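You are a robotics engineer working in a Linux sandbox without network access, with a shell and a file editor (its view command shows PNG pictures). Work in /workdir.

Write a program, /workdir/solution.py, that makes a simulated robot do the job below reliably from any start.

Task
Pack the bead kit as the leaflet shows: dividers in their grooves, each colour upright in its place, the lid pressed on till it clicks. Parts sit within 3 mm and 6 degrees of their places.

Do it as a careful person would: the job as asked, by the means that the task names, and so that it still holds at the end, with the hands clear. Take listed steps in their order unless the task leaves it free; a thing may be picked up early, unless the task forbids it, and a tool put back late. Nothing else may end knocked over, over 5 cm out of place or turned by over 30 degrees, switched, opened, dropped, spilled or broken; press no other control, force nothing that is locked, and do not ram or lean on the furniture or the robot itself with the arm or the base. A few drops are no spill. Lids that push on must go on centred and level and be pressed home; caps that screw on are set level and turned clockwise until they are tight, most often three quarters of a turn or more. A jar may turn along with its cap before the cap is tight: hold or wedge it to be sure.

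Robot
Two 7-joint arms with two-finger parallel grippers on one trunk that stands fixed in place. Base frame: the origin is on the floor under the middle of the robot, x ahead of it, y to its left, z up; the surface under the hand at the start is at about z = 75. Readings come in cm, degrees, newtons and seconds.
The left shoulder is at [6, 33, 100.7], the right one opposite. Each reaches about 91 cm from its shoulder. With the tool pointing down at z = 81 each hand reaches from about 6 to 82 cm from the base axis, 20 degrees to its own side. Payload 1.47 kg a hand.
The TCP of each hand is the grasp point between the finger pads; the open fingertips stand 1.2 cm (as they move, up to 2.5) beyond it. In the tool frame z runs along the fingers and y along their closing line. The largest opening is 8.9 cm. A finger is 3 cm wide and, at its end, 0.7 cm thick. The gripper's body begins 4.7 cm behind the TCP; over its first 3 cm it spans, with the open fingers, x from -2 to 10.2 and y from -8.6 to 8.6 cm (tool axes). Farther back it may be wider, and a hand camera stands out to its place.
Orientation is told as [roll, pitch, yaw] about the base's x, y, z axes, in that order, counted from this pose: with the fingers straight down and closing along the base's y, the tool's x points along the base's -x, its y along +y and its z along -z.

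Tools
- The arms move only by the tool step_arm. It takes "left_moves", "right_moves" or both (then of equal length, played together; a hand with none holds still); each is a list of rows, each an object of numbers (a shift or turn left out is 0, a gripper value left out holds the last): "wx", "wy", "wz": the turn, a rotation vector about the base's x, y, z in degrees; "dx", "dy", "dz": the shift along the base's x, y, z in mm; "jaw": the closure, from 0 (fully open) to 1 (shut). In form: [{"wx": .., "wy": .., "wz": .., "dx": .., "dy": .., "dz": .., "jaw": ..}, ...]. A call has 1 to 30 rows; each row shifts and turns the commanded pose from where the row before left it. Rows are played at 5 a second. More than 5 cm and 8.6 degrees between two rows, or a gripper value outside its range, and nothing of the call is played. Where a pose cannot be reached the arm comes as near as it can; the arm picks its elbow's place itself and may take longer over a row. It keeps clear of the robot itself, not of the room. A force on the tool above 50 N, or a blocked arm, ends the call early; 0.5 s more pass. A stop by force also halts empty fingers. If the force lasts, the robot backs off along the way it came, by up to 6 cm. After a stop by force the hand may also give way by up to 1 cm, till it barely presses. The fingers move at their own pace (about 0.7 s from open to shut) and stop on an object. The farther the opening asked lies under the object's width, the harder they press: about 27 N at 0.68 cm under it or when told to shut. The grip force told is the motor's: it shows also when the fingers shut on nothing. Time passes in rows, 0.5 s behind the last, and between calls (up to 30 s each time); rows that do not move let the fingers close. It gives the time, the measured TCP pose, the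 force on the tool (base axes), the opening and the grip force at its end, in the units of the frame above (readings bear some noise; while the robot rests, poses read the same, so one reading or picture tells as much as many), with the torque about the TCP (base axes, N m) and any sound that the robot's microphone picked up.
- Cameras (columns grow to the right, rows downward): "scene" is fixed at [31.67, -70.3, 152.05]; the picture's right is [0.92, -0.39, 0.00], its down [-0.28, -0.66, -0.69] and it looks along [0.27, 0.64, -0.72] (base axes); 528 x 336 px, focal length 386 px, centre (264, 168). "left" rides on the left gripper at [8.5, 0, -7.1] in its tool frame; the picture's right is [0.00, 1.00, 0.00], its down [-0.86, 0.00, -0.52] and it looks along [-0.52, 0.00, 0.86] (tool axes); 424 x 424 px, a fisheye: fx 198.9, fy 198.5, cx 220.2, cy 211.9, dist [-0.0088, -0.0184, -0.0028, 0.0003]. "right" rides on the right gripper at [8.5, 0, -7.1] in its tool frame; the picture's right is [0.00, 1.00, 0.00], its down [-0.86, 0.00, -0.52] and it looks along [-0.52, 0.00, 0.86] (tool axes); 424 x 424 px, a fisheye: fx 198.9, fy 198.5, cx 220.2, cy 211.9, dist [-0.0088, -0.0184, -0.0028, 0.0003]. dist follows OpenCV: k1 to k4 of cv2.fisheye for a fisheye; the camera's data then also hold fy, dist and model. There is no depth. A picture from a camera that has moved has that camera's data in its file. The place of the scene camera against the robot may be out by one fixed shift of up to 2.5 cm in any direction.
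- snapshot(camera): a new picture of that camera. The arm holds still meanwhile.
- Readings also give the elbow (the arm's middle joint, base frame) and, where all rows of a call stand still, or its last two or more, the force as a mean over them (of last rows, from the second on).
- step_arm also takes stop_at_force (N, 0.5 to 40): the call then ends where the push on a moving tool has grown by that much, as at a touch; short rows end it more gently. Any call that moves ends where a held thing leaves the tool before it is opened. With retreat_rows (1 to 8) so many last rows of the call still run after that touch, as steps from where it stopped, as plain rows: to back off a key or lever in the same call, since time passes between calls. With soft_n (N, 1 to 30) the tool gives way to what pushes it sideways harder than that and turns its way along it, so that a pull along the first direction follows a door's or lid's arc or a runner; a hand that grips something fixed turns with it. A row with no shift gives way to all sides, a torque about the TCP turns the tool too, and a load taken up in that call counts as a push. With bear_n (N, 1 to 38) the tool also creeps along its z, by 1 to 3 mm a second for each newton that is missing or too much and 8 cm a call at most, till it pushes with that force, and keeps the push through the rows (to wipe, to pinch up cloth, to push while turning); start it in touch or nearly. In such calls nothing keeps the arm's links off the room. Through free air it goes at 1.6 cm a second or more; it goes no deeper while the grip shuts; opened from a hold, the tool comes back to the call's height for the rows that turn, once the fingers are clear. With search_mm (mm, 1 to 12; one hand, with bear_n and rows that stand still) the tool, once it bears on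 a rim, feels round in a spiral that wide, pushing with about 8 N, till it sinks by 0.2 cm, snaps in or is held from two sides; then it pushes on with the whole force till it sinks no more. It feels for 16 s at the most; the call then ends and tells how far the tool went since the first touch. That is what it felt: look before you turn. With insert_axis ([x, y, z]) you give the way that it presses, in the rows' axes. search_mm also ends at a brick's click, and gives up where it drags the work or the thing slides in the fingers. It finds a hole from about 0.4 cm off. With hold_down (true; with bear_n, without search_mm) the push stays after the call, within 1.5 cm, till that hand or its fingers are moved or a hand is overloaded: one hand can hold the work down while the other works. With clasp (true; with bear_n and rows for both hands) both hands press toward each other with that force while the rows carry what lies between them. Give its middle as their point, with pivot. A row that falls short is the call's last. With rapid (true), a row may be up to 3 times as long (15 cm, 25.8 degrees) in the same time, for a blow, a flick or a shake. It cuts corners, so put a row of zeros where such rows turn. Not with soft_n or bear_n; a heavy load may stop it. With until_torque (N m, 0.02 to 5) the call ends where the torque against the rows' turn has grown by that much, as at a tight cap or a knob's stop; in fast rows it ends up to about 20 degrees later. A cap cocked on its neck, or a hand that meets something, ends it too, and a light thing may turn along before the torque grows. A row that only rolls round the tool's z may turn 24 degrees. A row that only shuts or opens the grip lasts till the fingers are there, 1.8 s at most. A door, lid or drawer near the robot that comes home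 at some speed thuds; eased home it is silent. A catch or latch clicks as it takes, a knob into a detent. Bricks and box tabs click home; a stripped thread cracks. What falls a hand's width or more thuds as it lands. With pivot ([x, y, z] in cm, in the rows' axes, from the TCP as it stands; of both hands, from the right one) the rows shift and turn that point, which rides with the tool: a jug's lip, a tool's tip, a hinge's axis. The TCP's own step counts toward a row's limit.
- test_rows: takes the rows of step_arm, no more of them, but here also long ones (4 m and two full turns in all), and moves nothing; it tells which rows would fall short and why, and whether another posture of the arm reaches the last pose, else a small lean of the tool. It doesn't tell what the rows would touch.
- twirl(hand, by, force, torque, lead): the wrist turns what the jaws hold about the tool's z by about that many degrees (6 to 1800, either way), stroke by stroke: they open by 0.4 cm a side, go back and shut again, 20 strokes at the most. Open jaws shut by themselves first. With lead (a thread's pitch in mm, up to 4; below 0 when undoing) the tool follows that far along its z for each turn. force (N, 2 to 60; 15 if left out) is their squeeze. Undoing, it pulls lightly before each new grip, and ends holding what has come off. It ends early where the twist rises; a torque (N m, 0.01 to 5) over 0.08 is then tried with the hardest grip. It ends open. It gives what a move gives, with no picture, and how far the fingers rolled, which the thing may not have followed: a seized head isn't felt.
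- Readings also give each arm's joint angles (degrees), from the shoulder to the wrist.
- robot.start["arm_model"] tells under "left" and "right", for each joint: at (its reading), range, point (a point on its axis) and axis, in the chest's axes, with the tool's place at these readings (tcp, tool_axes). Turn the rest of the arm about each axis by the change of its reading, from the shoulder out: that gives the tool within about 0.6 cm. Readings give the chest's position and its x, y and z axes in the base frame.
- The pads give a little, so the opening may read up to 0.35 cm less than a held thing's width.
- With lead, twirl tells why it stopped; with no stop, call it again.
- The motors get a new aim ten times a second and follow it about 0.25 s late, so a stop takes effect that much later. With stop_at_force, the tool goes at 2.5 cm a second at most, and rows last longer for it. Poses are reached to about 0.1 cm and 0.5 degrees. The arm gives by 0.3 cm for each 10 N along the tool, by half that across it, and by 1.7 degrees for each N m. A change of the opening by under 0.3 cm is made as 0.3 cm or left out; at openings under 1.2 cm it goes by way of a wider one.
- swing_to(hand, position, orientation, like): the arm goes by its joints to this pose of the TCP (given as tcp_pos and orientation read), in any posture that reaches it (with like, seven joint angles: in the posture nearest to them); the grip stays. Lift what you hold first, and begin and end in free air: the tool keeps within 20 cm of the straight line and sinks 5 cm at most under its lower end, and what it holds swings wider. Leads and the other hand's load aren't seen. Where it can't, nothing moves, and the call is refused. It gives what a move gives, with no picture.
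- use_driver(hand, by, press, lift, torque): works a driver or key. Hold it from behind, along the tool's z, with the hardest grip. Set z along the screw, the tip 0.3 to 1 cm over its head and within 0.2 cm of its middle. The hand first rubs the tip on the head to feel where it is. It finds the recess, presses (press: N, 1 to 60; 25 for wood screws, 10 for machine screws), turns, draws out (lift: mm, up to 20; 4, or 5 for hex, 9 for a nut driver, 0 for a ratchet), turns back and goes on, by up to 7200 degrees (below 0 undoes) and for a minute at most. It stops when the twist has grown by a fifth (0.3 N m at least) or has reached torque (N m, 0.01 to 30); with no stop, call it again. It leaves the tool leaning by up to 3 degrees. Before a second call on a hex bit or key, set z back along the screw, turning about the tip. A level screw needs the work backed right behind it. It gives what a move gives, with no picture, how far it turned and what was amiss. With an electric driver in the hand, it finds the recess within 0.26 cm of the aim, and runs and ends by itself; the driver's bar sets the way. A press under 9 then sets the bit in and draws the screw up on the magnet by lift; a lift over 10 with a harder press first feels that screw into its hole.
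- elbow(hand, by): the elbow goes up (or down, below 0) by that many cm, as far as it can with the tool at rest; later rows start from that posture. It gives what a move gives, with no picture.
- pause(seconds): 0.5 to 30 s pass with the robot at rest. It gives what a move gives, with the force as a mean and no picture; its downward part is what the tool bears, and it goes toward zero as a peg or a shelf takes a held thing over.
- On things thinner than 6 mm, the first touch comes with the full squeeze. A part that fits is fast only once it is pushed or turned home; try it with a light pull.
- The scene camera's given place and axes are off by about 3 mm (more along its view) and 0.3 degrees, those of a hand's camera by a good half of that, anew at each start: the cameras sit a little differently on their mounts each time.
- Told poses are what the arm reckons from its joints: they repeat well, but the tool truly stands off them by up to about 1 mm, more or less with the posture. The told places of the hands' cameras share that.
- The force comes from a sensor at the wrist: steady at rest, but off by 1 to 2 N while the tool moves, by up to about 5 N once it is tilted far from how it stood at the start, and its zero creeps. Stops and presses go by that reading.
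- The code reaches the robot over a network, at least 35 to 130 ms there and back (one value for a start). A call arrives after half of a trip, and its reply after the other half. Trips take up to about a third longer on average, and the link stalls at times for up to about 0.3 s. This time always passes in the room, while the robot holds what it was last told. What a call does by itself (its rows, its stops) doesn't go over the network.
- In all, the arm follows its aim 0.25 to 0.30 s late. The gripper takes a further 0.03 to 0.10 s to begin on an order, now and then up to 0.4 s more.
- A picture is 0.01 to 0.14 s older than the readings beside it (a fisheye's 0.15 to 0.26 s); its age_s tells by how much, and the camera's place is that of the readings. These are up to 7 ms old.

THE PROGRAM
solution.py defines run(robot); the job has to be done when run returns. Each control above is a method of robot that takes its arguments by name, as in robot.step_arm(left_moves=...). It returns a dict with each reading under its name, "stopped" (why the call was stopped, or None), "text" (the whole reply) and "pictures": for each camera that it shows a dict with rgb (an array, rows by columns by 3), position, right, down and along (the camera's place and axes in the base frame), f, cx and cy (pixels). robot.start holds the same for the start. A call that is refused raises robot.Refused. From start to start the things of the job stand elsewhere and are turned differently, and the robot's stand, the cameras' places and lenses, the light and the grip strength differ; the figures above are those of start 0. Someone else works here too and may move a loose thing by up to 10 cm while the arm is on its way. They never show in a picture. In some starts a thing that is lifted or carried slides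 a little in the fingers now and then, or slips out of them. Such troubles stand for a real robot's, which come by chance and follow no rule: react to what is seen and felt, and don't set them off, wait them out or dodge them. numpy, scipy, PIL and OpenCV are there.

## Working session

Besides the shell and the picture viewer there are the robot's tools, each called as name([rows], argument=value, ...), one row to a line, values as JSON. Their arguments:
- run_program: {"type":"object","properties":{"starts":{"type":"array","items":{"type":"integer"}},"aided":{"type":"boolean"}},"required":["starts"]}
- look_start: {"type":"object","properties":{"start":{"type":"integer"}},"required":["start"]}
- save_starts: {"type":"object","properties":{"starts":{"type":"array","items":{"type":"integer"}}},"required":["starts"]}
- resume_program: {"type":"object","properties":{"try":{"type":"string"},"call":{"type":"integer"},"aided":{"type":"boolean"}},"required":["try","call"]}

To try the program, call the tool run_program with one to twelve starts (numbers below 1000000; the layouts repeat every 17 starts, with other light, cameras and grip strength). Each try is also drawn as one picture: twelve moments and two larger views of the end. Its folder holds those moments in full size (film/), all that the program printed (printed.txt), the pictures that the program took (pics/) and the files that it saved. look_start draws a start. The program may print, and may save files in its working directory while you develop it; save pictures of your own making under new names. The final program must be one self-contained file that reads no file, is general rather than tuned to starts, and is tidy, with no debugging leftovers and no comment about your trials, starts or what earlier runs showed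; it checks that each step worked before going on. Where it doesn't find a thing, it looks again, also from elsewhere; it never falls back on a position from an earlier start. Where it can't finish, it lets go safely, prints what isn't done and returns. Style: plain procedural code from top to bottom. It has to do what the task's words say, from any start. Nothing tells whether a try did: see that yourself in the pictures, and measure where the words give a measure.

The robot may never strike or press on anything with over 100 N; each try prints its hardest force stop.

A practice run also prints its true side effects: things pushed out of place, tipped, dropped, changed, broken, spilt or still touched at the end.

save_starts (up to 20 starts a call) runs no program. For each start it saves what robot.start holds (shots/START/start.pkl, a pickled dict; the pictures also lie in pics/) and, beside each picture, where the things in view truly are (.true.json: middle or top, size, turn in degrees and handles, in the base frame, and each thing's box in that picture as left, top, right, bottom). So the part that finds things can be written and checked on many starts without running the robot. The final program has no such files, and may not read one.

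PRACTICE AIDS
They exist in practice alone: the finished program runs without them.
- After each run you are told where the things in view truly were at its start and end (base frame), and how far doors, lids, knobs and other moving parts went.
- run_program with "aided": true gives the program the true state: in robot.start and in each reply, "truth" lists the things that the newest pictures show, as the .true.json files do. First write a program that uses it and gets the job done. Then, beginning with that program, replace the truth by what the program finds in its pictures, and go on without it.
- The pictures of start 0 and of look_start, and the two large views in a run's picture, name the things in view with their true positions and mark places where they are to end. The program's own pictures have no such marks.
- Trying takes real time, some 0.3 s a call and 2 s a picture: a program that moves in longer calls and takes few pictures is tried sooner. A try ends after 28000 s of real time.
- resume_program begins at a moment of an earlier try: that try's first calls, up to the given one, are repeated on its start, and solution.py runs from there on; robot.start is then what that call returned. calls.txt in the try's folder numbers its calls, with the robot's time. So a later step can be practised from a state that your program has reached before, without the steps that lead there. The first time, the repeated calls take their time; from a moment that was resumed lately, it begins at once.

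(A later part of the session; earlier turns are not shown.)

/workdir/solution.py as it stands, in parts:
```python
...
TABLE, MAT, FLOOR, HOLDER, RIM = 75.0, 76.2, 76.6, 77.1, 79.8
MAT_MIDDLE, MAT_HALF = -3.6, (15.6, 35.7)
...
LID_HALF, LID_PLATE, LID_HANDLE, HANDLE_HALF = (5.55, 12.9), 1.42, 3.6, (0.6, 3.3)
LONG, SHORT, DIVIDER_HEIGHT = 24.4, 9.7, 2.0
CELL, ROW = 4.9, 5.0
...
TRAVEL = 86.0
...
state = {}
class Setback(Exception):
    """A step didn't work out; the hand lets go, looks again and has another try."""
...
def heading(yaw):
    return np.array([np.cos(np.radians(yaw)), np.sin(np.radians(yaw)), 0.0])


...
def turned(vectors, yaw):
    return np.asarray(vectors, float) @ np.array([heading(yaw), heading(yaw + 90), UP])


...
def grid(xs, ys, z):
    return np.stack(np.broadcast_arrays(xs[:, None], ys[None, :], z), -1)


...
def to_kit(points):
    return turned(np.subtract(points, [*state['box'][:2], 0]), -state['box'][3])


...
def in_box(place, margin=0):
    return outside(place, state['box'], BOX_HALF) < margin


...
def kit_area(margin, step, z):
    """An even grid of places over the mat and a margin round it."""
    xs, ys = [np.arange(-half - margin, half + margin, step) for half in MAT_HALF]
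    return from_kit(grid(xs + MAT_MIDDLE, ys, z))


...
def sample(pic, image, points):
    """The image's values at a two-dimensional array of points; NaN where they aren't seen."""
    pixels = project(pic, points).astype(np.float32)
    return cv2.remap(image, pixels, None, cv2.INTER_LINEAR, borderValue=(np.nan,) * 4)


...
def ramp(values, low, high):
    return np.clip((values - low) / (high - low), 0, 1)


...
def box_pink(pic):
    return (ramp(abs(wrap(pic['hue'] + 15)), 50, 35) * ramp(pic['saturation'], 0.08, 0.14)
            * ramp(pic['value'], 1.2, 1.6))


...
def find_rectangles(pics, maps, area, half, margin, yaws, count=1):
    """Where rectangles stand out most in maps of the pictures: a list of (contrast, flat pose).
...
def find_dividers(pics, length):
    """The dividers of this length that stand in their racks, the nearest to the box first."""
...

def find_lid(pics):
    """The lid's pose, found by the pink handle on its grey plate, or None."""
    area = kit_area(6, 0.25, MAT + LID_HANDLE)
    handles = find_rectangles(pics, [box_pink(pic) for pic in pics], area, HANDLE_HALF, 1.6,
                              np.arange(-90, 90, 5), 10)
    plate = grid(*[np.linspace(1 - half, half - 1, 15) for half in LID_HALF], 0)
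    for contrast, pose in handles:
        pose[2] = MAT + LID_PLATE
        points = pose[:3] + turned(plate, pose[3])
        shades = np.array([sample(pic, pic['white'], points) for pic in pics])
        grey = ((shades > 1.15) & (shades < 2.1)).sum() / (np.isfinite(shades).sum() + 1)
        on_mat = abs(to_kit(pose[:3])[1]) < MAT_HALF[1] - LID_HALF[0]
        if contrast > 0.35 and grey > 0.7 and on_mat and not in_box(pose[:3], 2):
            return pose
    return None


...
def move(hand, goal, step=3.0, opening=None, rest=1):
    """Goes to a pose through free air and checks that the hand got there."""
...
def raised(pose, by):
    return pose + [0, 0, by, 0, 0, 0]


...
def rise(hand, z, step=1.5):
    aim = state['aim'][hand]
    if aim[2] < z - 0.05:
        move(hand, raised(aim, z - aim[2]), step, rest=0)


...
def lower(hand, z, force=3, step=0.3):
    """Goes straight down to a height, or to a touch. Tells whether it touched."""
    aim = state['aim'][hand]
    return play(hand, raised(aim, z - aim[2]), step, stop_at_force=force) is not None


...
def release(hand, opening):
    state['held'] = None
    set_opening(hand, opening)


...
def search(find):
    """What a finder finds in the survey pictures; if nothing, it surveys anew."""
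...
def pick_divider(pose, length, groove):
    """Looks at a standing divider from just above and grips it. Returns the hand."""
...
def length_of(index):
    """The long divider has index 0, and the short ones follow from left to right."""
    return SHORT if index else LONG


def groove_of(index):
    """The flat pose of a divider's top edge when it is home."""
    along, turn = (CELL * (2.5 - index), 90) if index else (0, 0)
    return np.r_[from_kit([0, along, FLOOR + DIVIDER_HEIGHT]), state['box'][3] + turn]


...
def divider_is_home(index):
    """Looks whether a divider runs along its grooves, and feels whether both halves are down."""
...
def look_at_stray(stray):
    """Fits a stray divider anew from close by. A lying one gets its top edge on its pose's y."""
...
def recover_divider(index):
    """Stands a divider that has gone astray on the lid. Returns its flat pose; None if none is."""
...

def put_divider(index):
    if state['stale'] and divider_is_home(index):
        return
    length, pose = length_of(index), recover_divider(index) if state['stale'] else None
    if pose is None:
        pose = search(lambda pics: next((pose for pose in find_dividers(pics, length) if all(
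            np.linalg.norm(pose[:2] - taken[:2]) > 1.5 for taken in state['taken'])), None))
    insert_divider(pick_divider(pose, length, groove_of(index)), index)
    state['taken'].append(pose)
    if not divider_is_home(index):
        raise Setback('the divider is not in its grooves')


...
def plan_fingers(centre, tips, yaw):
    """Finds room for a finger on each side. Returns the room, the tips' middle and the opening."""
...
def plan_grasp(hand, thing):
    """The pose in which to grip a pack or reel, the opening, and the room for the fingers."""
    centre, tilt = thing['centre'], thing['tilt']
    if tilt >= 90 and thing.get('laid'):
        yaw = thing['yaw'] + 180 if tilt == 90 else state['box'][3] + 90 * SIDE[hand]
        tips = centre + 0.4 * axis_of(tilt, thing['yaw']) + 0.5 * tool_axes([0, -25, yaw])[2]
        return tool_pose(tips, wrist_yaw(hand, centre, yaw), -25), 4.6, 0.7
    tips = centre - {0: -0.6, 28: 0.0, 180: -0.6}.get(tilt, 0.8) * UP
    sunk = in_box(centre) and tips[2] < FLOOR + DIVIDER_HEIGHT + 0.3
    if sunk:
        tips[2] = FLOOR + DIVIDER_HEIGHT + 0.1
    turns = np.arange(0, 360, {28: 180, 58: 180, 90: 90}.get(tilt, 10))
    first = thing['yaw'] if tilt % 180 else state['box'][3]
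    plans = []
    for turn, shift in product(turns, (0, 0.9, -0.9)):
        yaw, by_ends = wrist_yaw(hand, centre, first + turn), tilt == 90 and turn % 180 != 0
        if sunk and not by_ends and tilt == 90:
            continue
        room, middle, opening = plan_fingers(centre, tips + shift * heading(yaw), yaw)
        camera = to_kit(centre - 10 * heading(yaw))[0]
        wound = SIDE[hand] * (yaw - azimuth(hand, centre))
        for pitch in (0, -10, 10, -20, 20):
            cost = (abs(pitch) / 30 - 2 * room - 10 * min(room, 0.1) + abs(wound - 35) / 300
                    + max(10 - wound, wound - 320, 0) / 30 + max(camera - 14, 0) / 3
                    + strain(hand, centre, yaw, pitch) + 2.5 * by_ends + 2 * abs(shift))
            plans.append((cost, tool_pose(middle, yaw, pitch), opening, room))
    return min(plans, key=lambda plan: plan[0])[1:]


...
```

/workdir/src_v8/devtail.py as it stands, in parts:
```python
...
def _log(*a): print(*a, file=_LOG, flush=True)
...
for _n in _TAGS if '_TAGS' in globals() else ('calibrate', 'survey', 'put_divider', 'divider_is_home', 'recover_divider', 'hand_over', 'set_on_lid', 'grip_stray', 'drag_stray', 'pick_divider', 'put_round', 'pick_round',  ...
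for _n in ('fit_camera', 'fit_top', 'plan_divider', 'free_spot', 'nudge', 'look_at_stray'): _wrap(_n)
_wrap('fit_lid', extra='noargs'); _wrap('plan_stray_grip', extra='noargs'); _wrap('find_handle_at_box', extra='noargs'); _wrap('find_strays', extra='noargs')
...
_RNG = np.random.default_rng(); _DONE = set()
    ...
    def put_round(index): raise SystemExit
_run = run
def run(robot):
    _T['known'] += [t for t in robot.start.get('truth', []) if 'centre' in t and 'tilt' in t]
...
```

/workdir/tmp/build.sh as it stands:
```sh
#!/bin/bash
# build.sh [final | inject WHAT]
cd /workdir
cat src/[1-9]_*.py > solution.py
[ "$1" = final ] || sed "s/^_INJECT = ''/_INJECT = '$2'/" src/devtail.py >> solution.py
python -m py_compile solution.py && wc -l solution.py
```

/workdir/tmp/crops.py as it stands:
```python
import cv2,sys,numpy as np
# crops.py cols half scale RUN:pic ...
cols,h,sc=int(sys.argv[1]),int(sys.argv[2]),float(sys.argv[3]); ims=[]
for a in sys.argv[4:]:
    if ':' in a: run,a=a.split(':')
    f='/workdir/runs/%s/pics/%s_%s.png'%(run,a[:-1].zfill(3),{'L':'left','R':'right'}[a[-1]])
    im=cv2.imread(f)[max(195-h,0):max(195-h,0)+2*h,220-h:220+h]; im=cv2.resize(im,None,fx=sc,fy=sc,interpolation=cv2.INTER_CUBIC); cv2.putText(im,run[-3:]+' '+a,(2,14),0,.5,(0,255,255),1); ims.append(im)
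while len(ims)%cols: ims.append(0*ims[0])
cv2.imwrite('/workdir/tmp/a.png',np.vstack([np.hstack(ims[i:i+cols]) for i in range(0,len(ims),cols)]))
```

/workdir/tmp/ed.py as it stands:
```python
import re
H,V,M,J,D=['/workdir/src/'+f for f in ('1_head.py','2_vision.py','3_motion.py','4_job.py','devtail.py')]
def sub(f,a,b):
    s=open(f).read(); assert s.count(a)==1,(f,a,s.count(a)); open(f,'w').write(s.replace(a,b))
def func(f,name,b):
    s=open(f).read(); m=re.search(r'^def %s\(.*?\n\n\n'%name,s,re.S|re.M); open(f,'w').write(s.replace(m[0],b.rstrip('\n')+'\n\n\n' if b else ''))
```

View /workdir/tmp/a.png

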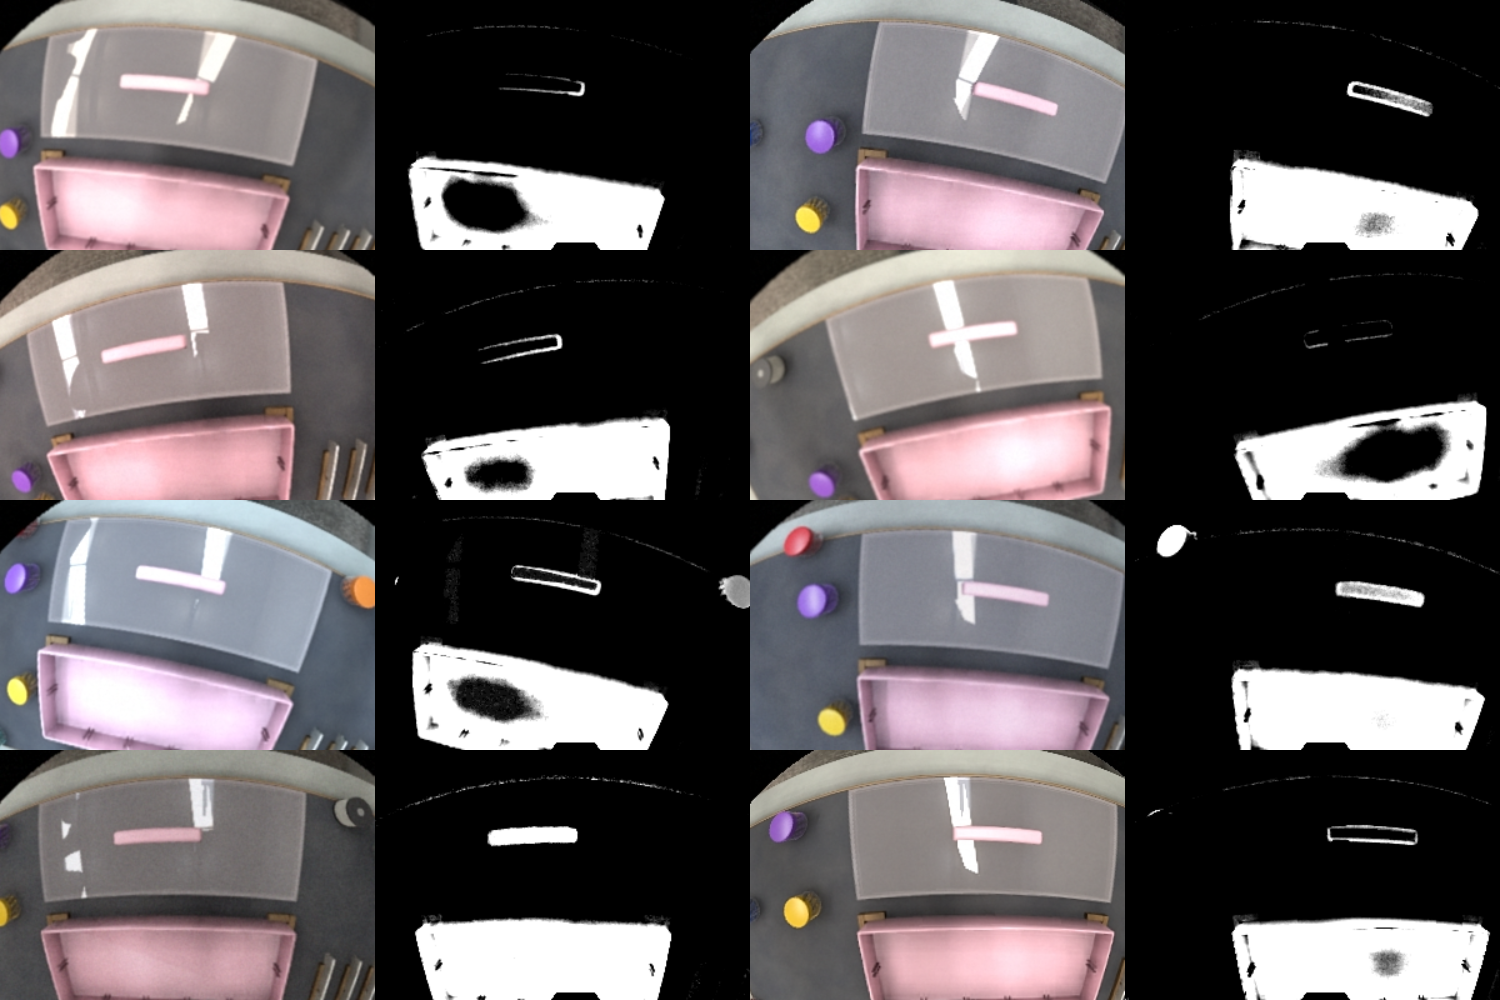

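```bash
cd /workdir; python tmp/crops.py 4 150 1.2 064_start147:862L 872L 875L 886L 912L 915L 927L 964L 1004L 1017L 1054L 1095L 1107L 1119L 1147L 1167L
```

```text
(no output)
```

View /workdir/tmp/a.png

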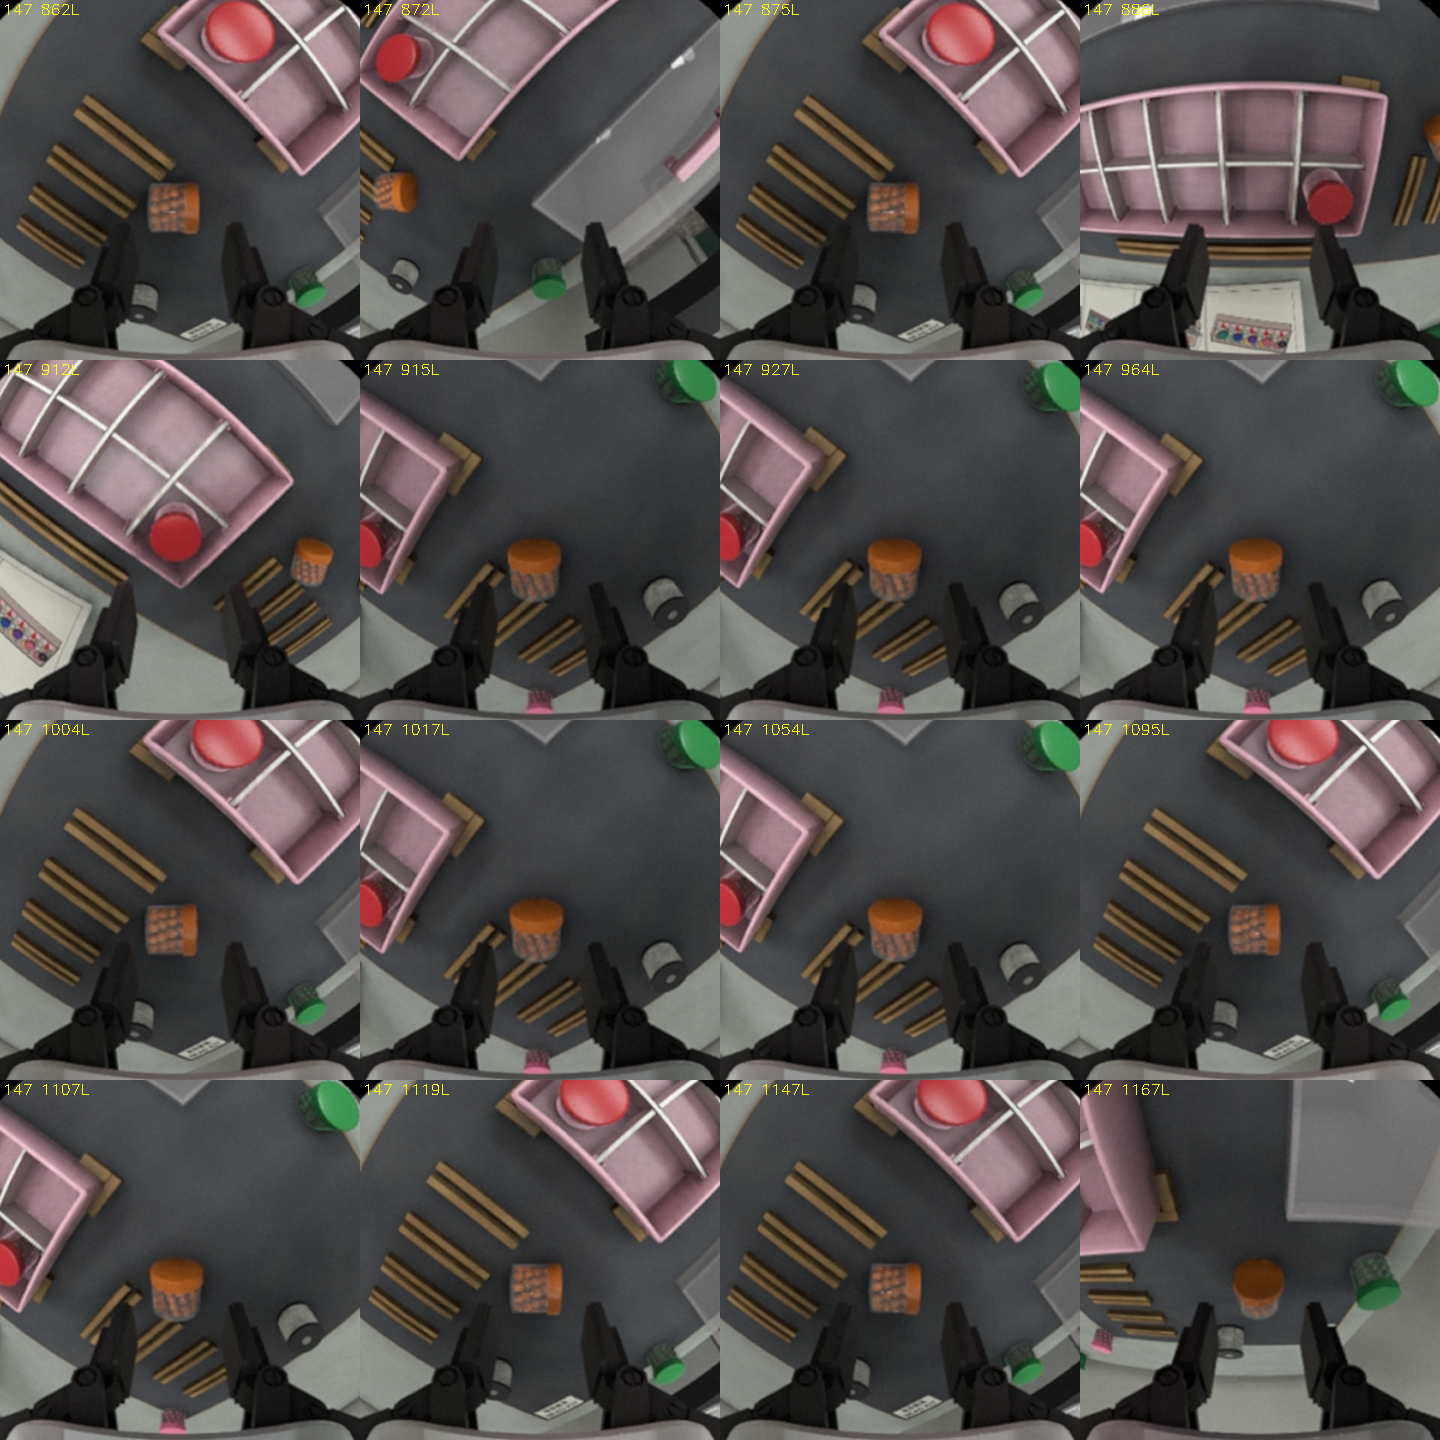

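```bash
cd /workdir; cp -r src src_v9
cat > tmp/p1.py <<'E'
from ed import *
func(V,'find_lid','''def handle_pink(pic):
    """The lid's pink handle, also where strong light washes its top out to white."""
    pink, glare = box_pink(pic), ramp(np.float32(pic['rgb'].max(2)), 232, 248)
    near = cv2.dilate(np.nan_to_num(pink), np.ones((13, 13)))
    return np.maximum(pink, glare * np.maximum(near, 0.5))


def find_lid(pics):
    """The lid's pose, found by the pink handle on its grey plate, or None."""
    area = kit_area(6, 0.25, MAT + LID_HANDLE)
    handles = find_rectangles(pics, [handle_pink(pic) for pic in pics], area, HANDLE_HALF, 1.6,
                              np.arange(-90, 90, 5), 10)
    plate = grid(*[np.linspace(1 - half, half - 1, 15) for half in LID_HALF], 0)
    for contrast, pose in handles:
        pose[2] = MAT + LID_PLATE
        points = pose[:3] + turned(plate, pose[3])
        shades = np.array([sample(pic, pic['white'], points) for pic in pics])
        grey = ((shades > 1.15) & (shades < 2.1)).sum() / (np.isfinite(shades).sum() + 1)
        on_mat = abs(to_kit(pose[:3])[1]) < MAT_HALF[1] - LID_HALF[0]
        if contrast > 0.35 and grey > 0.7 and on_mat and not in_box(pose[:3], 2):
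            return pose
    return None
''')
sub(J,'''    for turn, shift in product(turns, (0, 0.9, -0.9)):
''','''    shifts = [(0, 0, 0), (0.9, 0, 0), (-0.9, 0, 0)] + [(0, 0, 0.3)] * (tilt == 90)
    for turn, shift in product(turns, shifts):
''')
sub(J,"plan_fingers(centre, tips + shift * heading(yaw), yaw)","plan_fingers(centre, tips + turned(shift, yaw), yaw)")
sub(J,"2.5 * by_ends + 2 * abs(shift))","2.5 * by_ends + 2 * abs(sum(shift)))")
sub(J,'''def put_divider(index):
    if state['stale'] and divider_is_home(index):
        return
    length, pose = length_of(index), recover_divider(index) if state['stale'] else None
    if pose is None:
        pose = search(lambda pics: next((pose for pose in find_dividers(pics, length) if all(
            np.linalg.norm(pose[:2] - taken[:2]) > 1.5 for taken in state['taken'])), None))
    insert_divider(pick_divider(pose, length, groove_of(index)), index)
''','''def next_in_rack(length):
    """The flat pose of the next divider. After a setback it may stand on one of its rails."""
    pose = search(lambda pics: next((pose for pose in find_dividers(pics, length) if all(
        np.linalg.norm(pose[:2] - taken[:2]) > 1.5 for taken in state['taken'])), None))
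    if state['stale']:
        top = look_at_stray({'pose': pose + [0, 0, 0, 90], 'length': length})['pose'][:3]
        if top[2] > pose[2] + RAIL / 2:
            pose[:3] = *top[:2], pose[2] + RAIL
    return pose


def put_divider(index):
    if state['stale'] and divider_is_home(index):
        return
    length, pose = length_of(index), recover_divider(index) if state['stale'] else None
    if pose is None:
        pose = next_in_rack(length)
    insert_divider(pick_divider(pose, length, groove_of(index)), index)
''')
sub(H,"LONG, SHORT, DIVIDER_HEIGHT = 24.4, 9.7, 2.0","LONG, SHORT, DIVIDER_HEIGHT, RAIL = 24.4, 9.7, 2.0, 0.7")
sub(D,"_run = run\n",'''if 'rail' in _INJECT:
    _ins = insert_divider
    def insert_divider(hand, index):
        if ('d', index) not in _DONE:
            _DONE.add(('d', index)); aim = state['aim'][hand].copy()
            shift = _RNG.choice([0.36, -0.36, 0.36, -0.36, 0]); _log('## DROP on rail', shift)
            rise(hand, aim[2] + 1.3, 0.7)
            move(hand, raised(aim, 1.3) + np.r_[shift * heading(aim[5] + 90) + _RNG.uniform(-.3, .3) * heading(aim[5]), 0, 0, 0], 1)
            lower(hand, aim[2] + (0.8 if shift else 0.1), 2); release(hand, 1.5); rise(hand, TRAVEL)
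            raise Setback('injected drop')
        _ins(hand, index)
    def put_round(index): raise SystemExit
_run = run
''')
sub(D,"'nudge', 'look_at_stray')","'nudge', 'look_at_stray', 'next_in_rack')")
E
cd tmp && python p1.py && cd .. && tmp/build.sh inject rail; cat tmp/dv.sh
```

```text
1741 solution.py
#!/bin/bash
# dv.sh RUN [from count]: divider recovery events
grep -E "^>> (put_div|recover|hand_over|set_on|drag_stray|pick_div)|^## |= look_at|= plan_stray|TRUTH (short|long)|^!! SETBACK in put|Error" /workdir/runs/$1/log.txt | sed -n '6,$p' | sed -E 's/= look_at_stray \(\{contrast=([0-9.]+).*-> /look \1 /; s/= plan_stray_grip .*-> /plan /; s/ length=[0-9.]*//; s/(>> (set_on_lid|drag_stray|pick_divider|recover_divider)).*/\1/; s/, /,/g; s/  */ /g; s/TRUTH (short|long) divider/T/' | cut -c1-140 | tr '\n' '~' | sed 's/~>> recover_divider//g; s/~>> set_on_lid/ SET/g; s/~>> drag_stray/ DRAG/g; s/~>> pick_divider/ PICK/g; s/~>> hand_over/ HAND/g; s/~ T / | /g' | tr '~' '\n' | sed -n "${2:-1},$((${2:-1}+${3:-60}))p"
```

run_program(starts=[142,147,129,62], aided=true)

```text
start 142: the program ran to its end; ended at 769 s after 524 calls; force stops 0; side effects: kit short is still touched; picture: runs/065_start142/film.png
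truly, at the start (base frame, cm): long divider middle [58.5, 10.0, 77.2], turned -90.0 degrees; short divider middle [52.0, 28.5, 77.2], turned 0.0 degrees; short divider middle [52.0, 32.5, 77.2], turned 0.0 degrees; short divider middle [52.0, 36.5, 77.2], turned 0.0 degrees; short divider middle [52.0, 40.5, 77.2], turned 0.0 degrees; pony bead pack middle [44.0, -27.9, 76.5], turned -51.0 degrees; pony bead pack middle [61.1, 43.7, 77.7], turned -71.0 degrees; pony bead pack middle [50.9, -8.7, 77.7], turned -112.0 degrees; pony bead pack middle [29.7, 35.1, 77.7], turned -69.0 degrees; elastic cord reel middle [54.1, -24.7, 77.7], turned 103.0 degrees; elastic cord reel middle [42.6, 43.6, 77.7], turned 122.0 degrees; pony bead pack middle [33.3, 43.3, 77.7], turned 125.0 degrees; pony bead pack middle [41.6, -6.7, 77.7], turned -54.0 degrees; pony bead pack middle [41.8, -18.3, 77.7], turned -45.0 degrees; pony bead pack middle [60.8, -13.9, 77.7], turned -153.0 degrees; bead kit lid middle [35.8, 10.0, 78.0], turned -90.0 degrees
truly, at the end (base frame, cm): long divider middle [49.0, 9.9, 77.6], turned -90.0 degrees; short divider middle [49.1, 17.3, 77.6], turned 0.0 degrees; short divider middle [49.1, 12.4, 77.6], turned 0.0 degrees; short divider middle [49.0, 7.5, 77.6], turned 0.0 degrees; short divider middle [49.0, 2.6, 77.6], turned 0.0 degrees; pony bead pack middle [44.0, -27.9, 76.5], turned -51.0 degrees; pony bead pack middle [61.1, 43.7, 77.7], turned -71.0 degrees; pony bead pack middle [50.9, -8.7, 77.7], turned -112.0 degrees; pony bead pack middle [29.7, 35.1, 77.7], turned -69.0 degrees; elastic cord reel middle [54.1, -24.7, 77.7], turned 103.0 degrees; elastic cord reel middle [42.6, 43.6, 77.7], turned 122.0 degrees; pony bead pack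 middle [33.3, 43.3, 77.7], turned 125.0 degrees; pony bead pack middle [41.6, -6.7, 77.7], turned -54.0 degrees; pony bead pack middle [41.8, -18.3, 77.7], turned -45.0 degrees; pony bead pack middle [60.8, -13.9, 77.7], turned -153.0 degrees; bead kit lid middle [35.8, 10.0, 78.0], turned -90.0 degrees
long divider: injected drop.
short divider 1: injected drop.
short divider 2: injected drop.
short divider 3: injected drop.
short divider 4: injected drop.
elbow 48.8 time 769 pics 136 lift 0.08 0.05

start 147: the program ran to its end; ended at 2140 s after 983 calls; force stops 0; side effects: none; picture: runs/065_start147/film.png
truly, at the start (base frame, cm): long divider middle [73.5, 10.0, 77.2], turned -90.0 degrees; short divider middle [67.0, 28.5, 77.2], turned 0.0 degrees; short divider middle [67.0, 32.5, 77.2], turned 0.0 degrees; short divider middle [67.0, 36.5, 77.2], turned 0.0 degrees; short divider middle [67.0, 40.5, 77.2], turned 0.0 degrees; pony bead pack middle [75.7, -21.5, 77.7], turned 9.0 degrees; pony bead pack middle [62.2, 45.9, 77.7], turned -127.0 degrees; pony bead pack middle [50.3, -8.7, 77.7], turned 17.0 degrees; pony bead pack middle [45.7, 28.2, 77.7], turned -128.0 degrees; elastic cord reel middle [59.1, -23.5, 77.7], turned 123.0 degrees; elastic cord reel middle [57.0, 40.1, 77.7], turned 163.0 degrees; pony bead pack middle [75.8, 43.1, 77.7], turned 68.0 degrees; pony bead pack middle [62.2, -8.4, 77.7], turned 28.0 degrees; pony bead pack middle [48.4, -19.0, 77.7], turned 174.0 degrees; pony bead pack middle [75.2, -11.2, 77.7], turned 90.0 degrees; bead kit lid middle [47.4, 9.9, 78.0], turned -88.0 degrees
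truly, at the end (base frame, cm): long divider middle [64.1, 9.9, 77.6], turned 90.0 degrees; short divider middle [64.1, 17.2, 78.6], turned 0.0 degrees; short divider middle [67.0, 32.5, 77.2], turned 0.0 degrees; short divider middle [67.0, 36.5, 77.2], turned 0.0 degrees; short divider middle [67.0, 40.5, 77.2], turned 0.0 degrees; pony bead pack middle [75.7, -21.5, 77.7], turned 9.0 degrees; pony bead pack middle [62.2, 45.9, 77.7], turned -127.0 degrees; pony bead pack middle [50.3, -8.7, 77.7], turned 17.0 degrees; pony bead pack middle [45.7, 28.2, 77.7], turned -128.0 degrees; elastic cord reel middle [59.1, -23.5, 77.7], turned 122.0 degrees; elastic cord reel middle [57.0, 40.1, 77.7], turned 163.0 degrees; pony bead pack middle [75.8, 43.1, 77.7], turned 68.0 degrees; pony bead pack middle [62.2, -8.4, 77.7], turned 28.0 degrees; pony bead pack middle [48.4, -19.0, 77.7], turned 174.0 degrees; pony bead pack middle [75.2, -11.2, 77.7], turned 90.0 degrees; bead kit lid middle [47.4, 9.9, 78.0], turned -88.0 degrees
long divider: injected drop.
long divider: the pose is out of reach.
long divider: the divider is not where it was.
long divider: the pose is out of reach.
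long divider: the pose is out of reach.
short divider 1: injected drop.
short divider 1: the fingers missed it.
short divider 1: the divider is not in its grooves.
short divider 1: the divider is not in its grooves.
short divider 1: the divider is not in its grooves.
short divider 1: the divider is not in its grooves.
short divider 1: the divider is not in its grooves.
short divider 1: the divider is not in its grooves.
short divider 1: the divider is not in its grooves.
short divider 1: the divider is not in its grooves.
Not done: short divider 1 and the 24 steps after it.
elbow 27.1 time 2140 pics 260 lift -0.11 0.02

start 129: the program ran to its end; ended at 621 s after 437 calls; force stops 0; side effects: kit short is still touched; picture: runs/065_start129/film.png
truly, at the start (base frame, cm): long divider middle [63.5, -10.0, 77.2], turned -90.0 degrees; short divider middle [57.0, 8.5, 77.2], turned 0.0 degrees; short divider middle [57.0, 12.5, 77.2], turned 0.0 degrees; short divider middle [57.0, 16.5, 77.2], turned 0.0 degrees; short divider middle [57.0, 20.5, 77.2], turned 0.0 degrees; pony bead pack middle [64.0, -44.3, 77.7], turned 124.0 degrees; pony bead pack middle [45.2, 22.5, 77.7], turned 112.0 degrees; pony bead pack middle [56.9, -28.6, 77.7], turned 7.0 degrees; pony bead pack middle [60.5, 25.1, 77.7], turned -6.0 degrees; elastic cord reel middle [37.5, -31.4, 77.7], turned -129.0 degrees; elastic cord reel middle [36.0, 17.0, 77.7], turned -1.0 degrees; pony bead pack middle [54.0, 28.4, 76.5], turned -71.0 degrees; pony bead pack middle [52.0, -29.1, 77.7], turned -81.0 degrees; pony bead pack middle [44.3, -42.7, 77.7], turned 53.0 degrees; pony bead pack middle [65.4, -25.5, 77.7], turned 13.0 degrees; bead kit lid middle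 [40.8, -10.0, 78.0], turned -90.0 degrees
truly, at the end (base frame, cm): long divider middle [54.1, -10.0, 77.6], turned -90.0 degrees; short divider middle [54.1, -2.7, 77.6], turned 0.0 degrees; short divider middle [54.1, -7.6, 77.6], turned 0.0 degrees; short divider middle [54.0, -12.5, 77.6], turned 0.0 degrees; short divider middle [54.1, -17.4, 77.6], turned 0.0 degrees; pony bead pack middle [64.0, -44.3, 77.7], turned 124.0 degrees; pony bead pack middle [45.2, 22.5, 77.7], turned 112.0 degrees; pony bead pack middle [56.9, -28.6, 77.7], turned 7.0 degrees; pony bead pack middle [60.5, 25.1, 77.7], turned -6.0 degrees; elastic cord reel middle [37.5, -31.4, 77.7], turned -129.0 degrees; elastic cord reel middle [36.0, 17.0, 77.7], turned -1.0 degrees; pony bead pack middle [54.0, 28.4, 76.5], turned -71.0 degrees; pony bead pack middle [52.0, -29.1, 77.7], turned -81.0 degrees; pony bead pack middle [44.3, -42.7, 77.7], turned 53.0 degrees; pony bead pack middle [65.4, -25.5, 77.7], turned 13.0 degrees; bead kit lid middle [40.8, -10.0, 78.0], turned -90.0 degrees
long divider: injected drop.
short divider 1: injected drop.
short divider 2: injected drop.
short divider 3: injected drop.
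short divider 4: injected drop.
elbow 44.3 time 621 pics 113 lift 0.01 -0.03

start 62: the program ran to its end; ended at 1355 s after 671 calls; force stops 1, the hardest at 53 N; side effects: kit short is still touched; picture: runs/065_start62/film.png
truly, at the start (base frame, cm): long divider middle [73.5, 10.0, 77.2], turned -90.0 degrees; short divider middle [67.0, 28.5, 77.2], turned 0.0 degrees; short divider middle [67.0, 32.5, 77.2], turned 0.0 degrees; short divider middle [67.0, 36.5, 77.2], turned 0.0 degrees; short divider middle [67.0, 40.5, 77.2], turned 0.0 degrees; pony bead pack middle [75.7, -21.5, 77.7], turned 10.0 degrees; pony bead pack middle [62.2, 45.9, 77.7], turned -127.0 degrees; pony bead pack middle [50.3, -8.7, 77.7], turned 17.0 degrees; pony bead pack middle [45.7, 28.2, 77.7], turned -128.0 degrees; elastic cord reel middle [59.1, -23.5, 77.7], turned 123.0 degrees; elastic cord reel middle [57.0, 40.1, 77.7], turned 163.0 degrees; pony bead pack middle [75.8, 43.1, 77.7], turned 68.0 degrees; pony bead pack middle [62.2, -8.4, 77.7], turned 28.0 degrees; pony bead pack middle [48.4, -19.0, 77.7], turned 174.0 degrees; pony bead pack middle [75.2, -11.2, 77.7], turned 90.0 degrees; bead kit lid middle [47.4, 9.9, 78.0], turned -88.0 degrees
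truly, at the end (base frame, cm): long divider middle [63.9, 10.1, 77.6], turned -90.0 degrees; short divider middle [63.9, 17.4, 77.6], turned 0.0 degrees; short divider middle [63.9, 12.5, 77.6], turned 0.0 degrees; short divider middle [64.0, 7.6, 77.6], turned 0.0 degrees; short divider middle [64.0, 2.7, 77.6], turned 0.0 degrees; pony bead pack middle [75.7, -21.5, 77.7], turned 10.0 degrees; pony bead pack middle [62.2, 45.9, 77.7], turned -127.0 degrees; pony bead pack middle [50.3, -8.7, 77.7], turned 17.0 degrees; pony bead pack middle [45.7, 28.2, 77.7], turned -128.0 degrees; elastic cord reel middle [59.1, -23.5, 77.7], turned 123.0 degrees; elastic cord reel middle [57.0, 40.1, 77.7], turned 163.0 degrees; pony bead pack middle [75.8, 43.1, 77.7], turned 68.0 degrees; pony bead pack middle [62.2, -8.4, 77.7], turned 28.0 degrees; pony bead pack middle [48.4, -19.0, 77.7], turned 174.0 degrees; pony bead pack middle [75.2, -11.2, 77.7], turned 90.0 degrees; bead kit lid middle [47.3, 9.5, 78.0], turned -88.0 degrees
long divider: injected drop.
short divider 1: injected drop.
short divider 1: the fingers missed it.
short divider 1: the fingers missed it.
short divider 1: the fingers missed it.
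short divider 1: the fingers missed it.
short divider 2: injected drop.
short divider 3: injected drop.
short divider 4: injected drop.
elbow 31.8 time 1355 pics 179 lift 0.22 -0.04
```

```bash
cd /workdir; for s in 142 129; do tmp/dv.sh 065_start$s 1 40 | cut -c1-260; done
```

```text
>> put_divider (0) PICK
## DROP on rail -0.36
!! SETBACK in put_divider injected drop
>> put_divider (0) | [58.9,9.9,77.9] -90.0 0
 look 0.10 {contrast=0.10 lying=False pose=[ 41.08 10.66 78.2 -0. 0. -89.81]} 
 = look_at_stray ({pose=[59.24 9.68 78.2 89.9 ]}) -> {contrast=0.51 lying=False pose=[58.82 9.95 78.79 -0. 0. 89.46] length=24.40}  PICK | [49.0,10.0,82.4] -90.0 0 | [49.0,10.0,77.6] -90.0 0
>> put_divider (1) PICK
## DROP on rail -0.36
!! SETBACK in put_divider injected drop
>> put_divider (1) | [51.8,28.2,77.9] 0.0 0
 = look_at_stray ({pose=[ 51.8 27.99 78.2 179.79]}) -> {contrast=0.51 lying=False pose=[ 51.73 28.1 78.98 0. 0. 179.82] length=9.70}  PICK | [48.9,17.4,82.5] 0.0 0 | [49.1,17.3,77.6] 0.0 0
>> put_divider (2) PICK
## DROP on rail -0.36
!! SETBACK in put_divider injected drop
>> put_divider (2) | [51.7,32.1,77.9] 0.0 0
 = look_at_stray ({pose=[ 51.85 32.15 78.2 177.43]}) -> {contrast=0.51 lying=False pose=[ 51.71 32.08 78.93 0. 0. 179.7 ] length=9.70}  PICK | [49.0,12.5,82.1] -1.0 1 | [49.1,12.4,77.6] 0.0 0
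>> put_divider (3) PICK
## DROP on rail 0.36
!! SETBACK in put_divider injected drop
>> put_divider (3) | [52.1,36.9,77.9] 0.0 0
 = look_at_stray ({pose=[ 52.41 36.93 78.2 181.6 ]}) -> {contrast=0.53 lying=False pose=[ 52.05 36.82 78.92 0. 0. 179.68] length=9.70}  PICK | [49.1,7.4,82.4] 0.0 0 | [49.0,7.5,77.6] 0.0 0
>> put_divider (4) PICK
## DROP on rail 0.36
!! SETBACK in put_divider injected drop
>> put_divider (4) | [51.9,40.9,77.9] 0.0 0
 = look_at_stray ({pose=[ 52.22 41.13 78.2 177.96]}) -> {contrast=0.51 lying=False pose=[ 51.84 40.79 78.93 0. -0. 179.7 ] length=9.70}  PICK | [49.1,2.6,82.4] 0.0 0 | [49.0,2.6,77.6] 0.0 0
>> put_divider (0) PICK
## DROP on rail 0.0
!! SETBACK in put_divider injected drop
>> put_divider (0) | [63.5,-10.2,77.2] -90.0 0
 = look_at_stray ({pose=[ 63.38 -10.29 78.2 90.02]}) -> {contrast=0.41 lying=False pose=[ 63.51 -10.5 78.3 0. -0. 90.28] length=24.40}  PICK | [54.1,-9.8,82.5] -90.0 0 | [54.1,-10.0,77.6] -90.0 0
>> put_divider (1) PICK
## DROP on rail -0.36
!! SETBACK in put_divider injected drop
>> put_divider (1) | [57.1,8.2,77.9] 0.0 0
 = look_at_stray ({pose=[ 57.24 8.01 78.2 180.09]}) -> {contrast=0.61 lying=False pose=[ 57.02 8.11 78.95 -0. -0. 180.05] length=9.70}  PICK | [53.9,-2.6,82.4] 0.0 0 | [54.0,-2.6,77.6] 0.0 0
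>> put_divider (2) PICK
## DROP on rail 0.36
!! SETBACK in put_divider injected drop
>> put_divider (2) | [56.9,12.9,77.9] 0.0 0
 = look_at_stray ({pose=[ 56.98 12.83 78.2 179.94]}) -> {contrast=0.60 lying=False pose=[ 56.87 12.87 78.92 -0. -0. 179.96] length=9.70}  PICK | [54.0,-7.5,82.5] 0.0 0 | [54.1,-7.5,77.6] 0.0 0
>> put_divider (3) PICK
## DROP on rail 0.0
!! SETBACK in put_divider injected drop
>> put_divider (3)
 = look_at_stray ({pose=[ 56.86 16.42 78.2 180.01]}) -> {contrast=0.59 lying=False pose=[ 56.82 16.44 78.26 -0. 0. 179.94] length=9.70}  PICK | [54.0,-12.4,82.4] 0.0 0 | [54.1,-12.5,77.6] 0.0 0
>> put_divider (4) PICK
## DROP on rail -0.36
!! SETBACK in put_divider injected drop
>> put_divider (4) | [57.1,20.1,77.9] 0.0 0
 = look_at_stray ({pose=[ 57.45 20.27 78.2 180. ]}) -> {contrast=0.57 lying=False pose=[ 57.01 20.08 78.92 0. 0. 179.59] length=9.70}  PICK | [54.0,-17.3,82.5] 0.0 0 | [54.1,-17.4,77.6] 0.0 0
```

```bash
cd /workdir; tmp/dv.sh 065_start147 1 45 | cut -c1-260; echo; tmp/dv.sh 065_start62 1 45 | cut -c1-260
```

```text
>> put_divider (0) PICK
## DROP on rail 0.36
!! SETBACK in put_divider injected drop
>> put_divider (0) | [75.4,10.1,76.3] -90.0 90
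 look 0.38 {contrast=0.44 lying=True pose=[ 75.64 10.12 76.5 -0. 0. -90.09]} 
 plan None  DRAG
 plan (left,[ 78.66 23.02 77.99 0. 0. 269.91],2.80,True) 
!! SETBACK in put_divider the pose is out of reach
>> put_divider (0)
 = look_at_stray ({pose=[73.31 9.4 78.2 89.97]}) -> {contrast=0.41 lying=True pose=[ 75.65 10.16 76.48 -0. -0. 269.9 ] length=24.40}  PICK
!! SETBACK in put_divider the divider is not where it was
>> put_divider (0)
 look 0.39 {contrast=0.43 lying=True pose=[ 75.68 10.09 76.44 -0. 0. -89.8 ]} 
 plan None  DRAG
 plan (left,[ 78.64 23.01 77.93 0. 0. 270.2 ],2.80,True) 
!! SETBACK in put_divider the pose is out of reach
>> put_divider (0)
 look 0.38 {contrast=0.43 lying=True pose=[ 75.62 10.08 76.51 -0. 0. -90.07]} 
 plan None  DRAG
 plan (left,[ 78.64 22.98 78. 0. 0. 269.93],2.80,True) 
!! SETBACK in put_divider the pose is out of reach
>> put_divider (0)
 look 0.39 {contrast=0.43 lying=True pose=[ 75.63 10.19 76.5 -0. -0. -90.32]} 
 plan (left,[ 75.7 23.09 77.99 0. -0. 269.68],2.80,True)  HAND (left) SET PICK | [50.7,10.6,78.7] 95.0 0 | [64.0,9.9,82.5] 90.0 0 | [64.1,10.0,77.6] 90.0 0
>> put_divider (1) PICK
## DROP on rail 0.36
!! SETBACK in put_divider injected drop
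>> put_divider (1) | [67.1,27.3,76.8] 0.0 118
 look 0.53 {contrast=0.71 lying=True pose=[ 67.27 27.25 76.93 -0. 0. 179.99]} 
 plan (left,[ 72.82 27.25 78.42 0. 0. 179.99],2.80,True) 
!! SETBACK in put_divider the fingers missed it
>> put_divider (1) | [67.1,26.9,77.2] 1.0 180
 look 0.31 {contrast=0.56 lying=False pose=[67.28 26.94 78.2 0. -0. 0.66]} 
 plan (left,[67.28 26.94 79.69 0. -0. 0.66],1.50,True)  SET PICK | [47.3,17.4,78.7] 0.0 180 | [64.1,17.4,82.5] 0.0 180 | [64.1,17.3,78.6] 0.0 180
!! SETBACK in put_divider the divider is not in its grooves
>> put_divider (1) | [64.1,17.3,78.6] 0.0 176
 look 0.28 {contrast=0.55 lying=False pose=[64.04 17.3 79.64 0. -0. 0.11]} 
 plan (left,[64.04 17.3 81.13 0. -0. 0.11],1.50,True)  SET PICK | [46.9,17.6,78.7] 5.0 180
!! SETBACK in put_divider the divider is not in its grooves
>> put_divider (1)
 look 0.27 {contrast=0.53 lying=False pose=[64.01 17.29 79.6 0. -0. -0.16]} 
 plan (left,[64.01 17.29 81.09 0. -0. -0.16],1.50,True)  SET PICK | [47.1,17.4,78.7] 5.0 180
!! SETBACK in put_divider the divider is not in its grooves
>> put_divider (1)
 look 0.28 {contrast=0.54 lying=False pose=[64.06 17.23 79.57 0. -0. 0.04]} 
 plan (left,[64.06 17.23 81.06 0. -0. 0.04],1.50,True)  SET PICK

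>> put_divider (0) PICK
## DROP on rail 0.0
!! SETBACK in put_divider injected drop
>> put_divider (0) | [73.5,9.8,77.2] -90.0 0
 = look_at_stray ({pose=[73.45 9.77 78.2 90.17]}) -> {contrast=0.40 lying=False pose=[73.39 9.77 78.2 0. 0. 90.26] length=24.40}  PICK | [63.9,10.1,82.5] -90.0 0 | [64.0,10.0,77.6] -90.0 0
>> put_divider (1) PICK
## DROP on rail 0.36
!! SETBACK in put_divider injected drop
>> put_divider (1) | [66.9,26.5,76.3] 0.0 90
 look 0.48 {contrast=0.69 lying=True pose=[ 66.72 26.42 76.53 0. 0. 179.93]} 
 plan (left,[61.17 26.43 78.02 -0. -0. -0.07],2.80,False)  SET
 plan (left,[ 49.84 17.46 79.41 0. 0. 180. ],2.80,True) 
!! SETBACK in put_divider the fingers missed it
>> put_divider (1) | [47.9,16.0,77.8] -6.0 90
 look 0.43 {contrast=0.49 lying=True pose=[ 47.72 15.96 78.03 0. -0. 173.95]} 
 plan (left,[ 50.14 15.71 79.52 0. -0. 173.95],2.80,True) 
!! SETBACK in put_divider the fingers missed it
>> put_divider (1) | [47.9,15.4,77.8] -7.0 90
 look 0.42 {contrast=0.48 lying=True pose=[ 47.7 15.37 78.05 0. -0. 172.78]} 
 plan (left,[ 50.11 15.07 79.54 0. -0. 172.78],2.80,True) 
!! SETBACK in put_divider the fingers missed it
>> put_divider (1) | [47.8,14.9,77.8] -7.0 90
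 look 0.41 {contrast=0.46 lying=True pose=[ 47.64 14.8 78.1 0. -0. 172.75]} 
 plan (left,[ 50.39 14.45 79.59 0. -0. 172.75],2.80,True) 
!! SETBACK in put_divider the fingers missed it
>> put_divider (1) | [48.0,14.4,77.8] -30.0 90
 look 0.36 {contrast=0.46 lying=True pose=[ 47.78 14.28 78.11 0. -0. 149.63]} 
 plan (left,[ 51.37 12.18 79.6 0. -0. 149.63],2.80,True)  HAND (left) SET PICK | [47.7,17.3,78.7] 0.0 0 | [63.6,17.4,82.5] 0.0 0 | [63.9,17.4,77.6] 0.0 0
>> put_divider (2) PICK
## DROP on rail 0.36
!! SETBACK in put_divider injected drop
>> put_divider (2) | [67.0,32.9,77.9] 0.0 0
 = look_at_stray ({pose=[ 66.95 32.85 78.2 180.23]}) -> {contrast=0.59 lying=False pose=[ 66.79 32.75 78.95 0. 0. 180.16] length=9.70}  PICK | [63.9,12.5,82.4] 0.0 0 | [63.9,12.5,77.6] 0.0 0
>> put_divider (3) PICK
## DROP on rail 0.36
!! SETBACK in put_divider injected drop
>> put_divider (3) | [67.2,36.9,77.9] 1.0 0
 = look_at_stray ({pose=[ 67.35 36.92 78.2 182.29]}) -> {contrast=0.58 lying=False pose=[ 67.08 36.71 78.93 0. -0. 180.75] length=9.70}  PICK | [63.8,7.6,82.4] 0.0 0 | [63.9,7.7,77.6] 0.0 0
>> put_divider (4) PICK
## DROP on rail 0.36
!! SETBACK in put_divider injected drop
>> put_divider (4) | [67.2,40.9,77.9] 0.0 0
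 = look_at_stray ({pose=[ 67.15 41.1 78.2 180.25]}) -> {contrast=0.59 lying=False pose=[ 67.05 40.77 78.89 0. -0. 180.04] length=9.70}  PICK | [63.8,2.7,82.4] 0.0 0 | [63.9,2.7,77.6] 0.0 0
```

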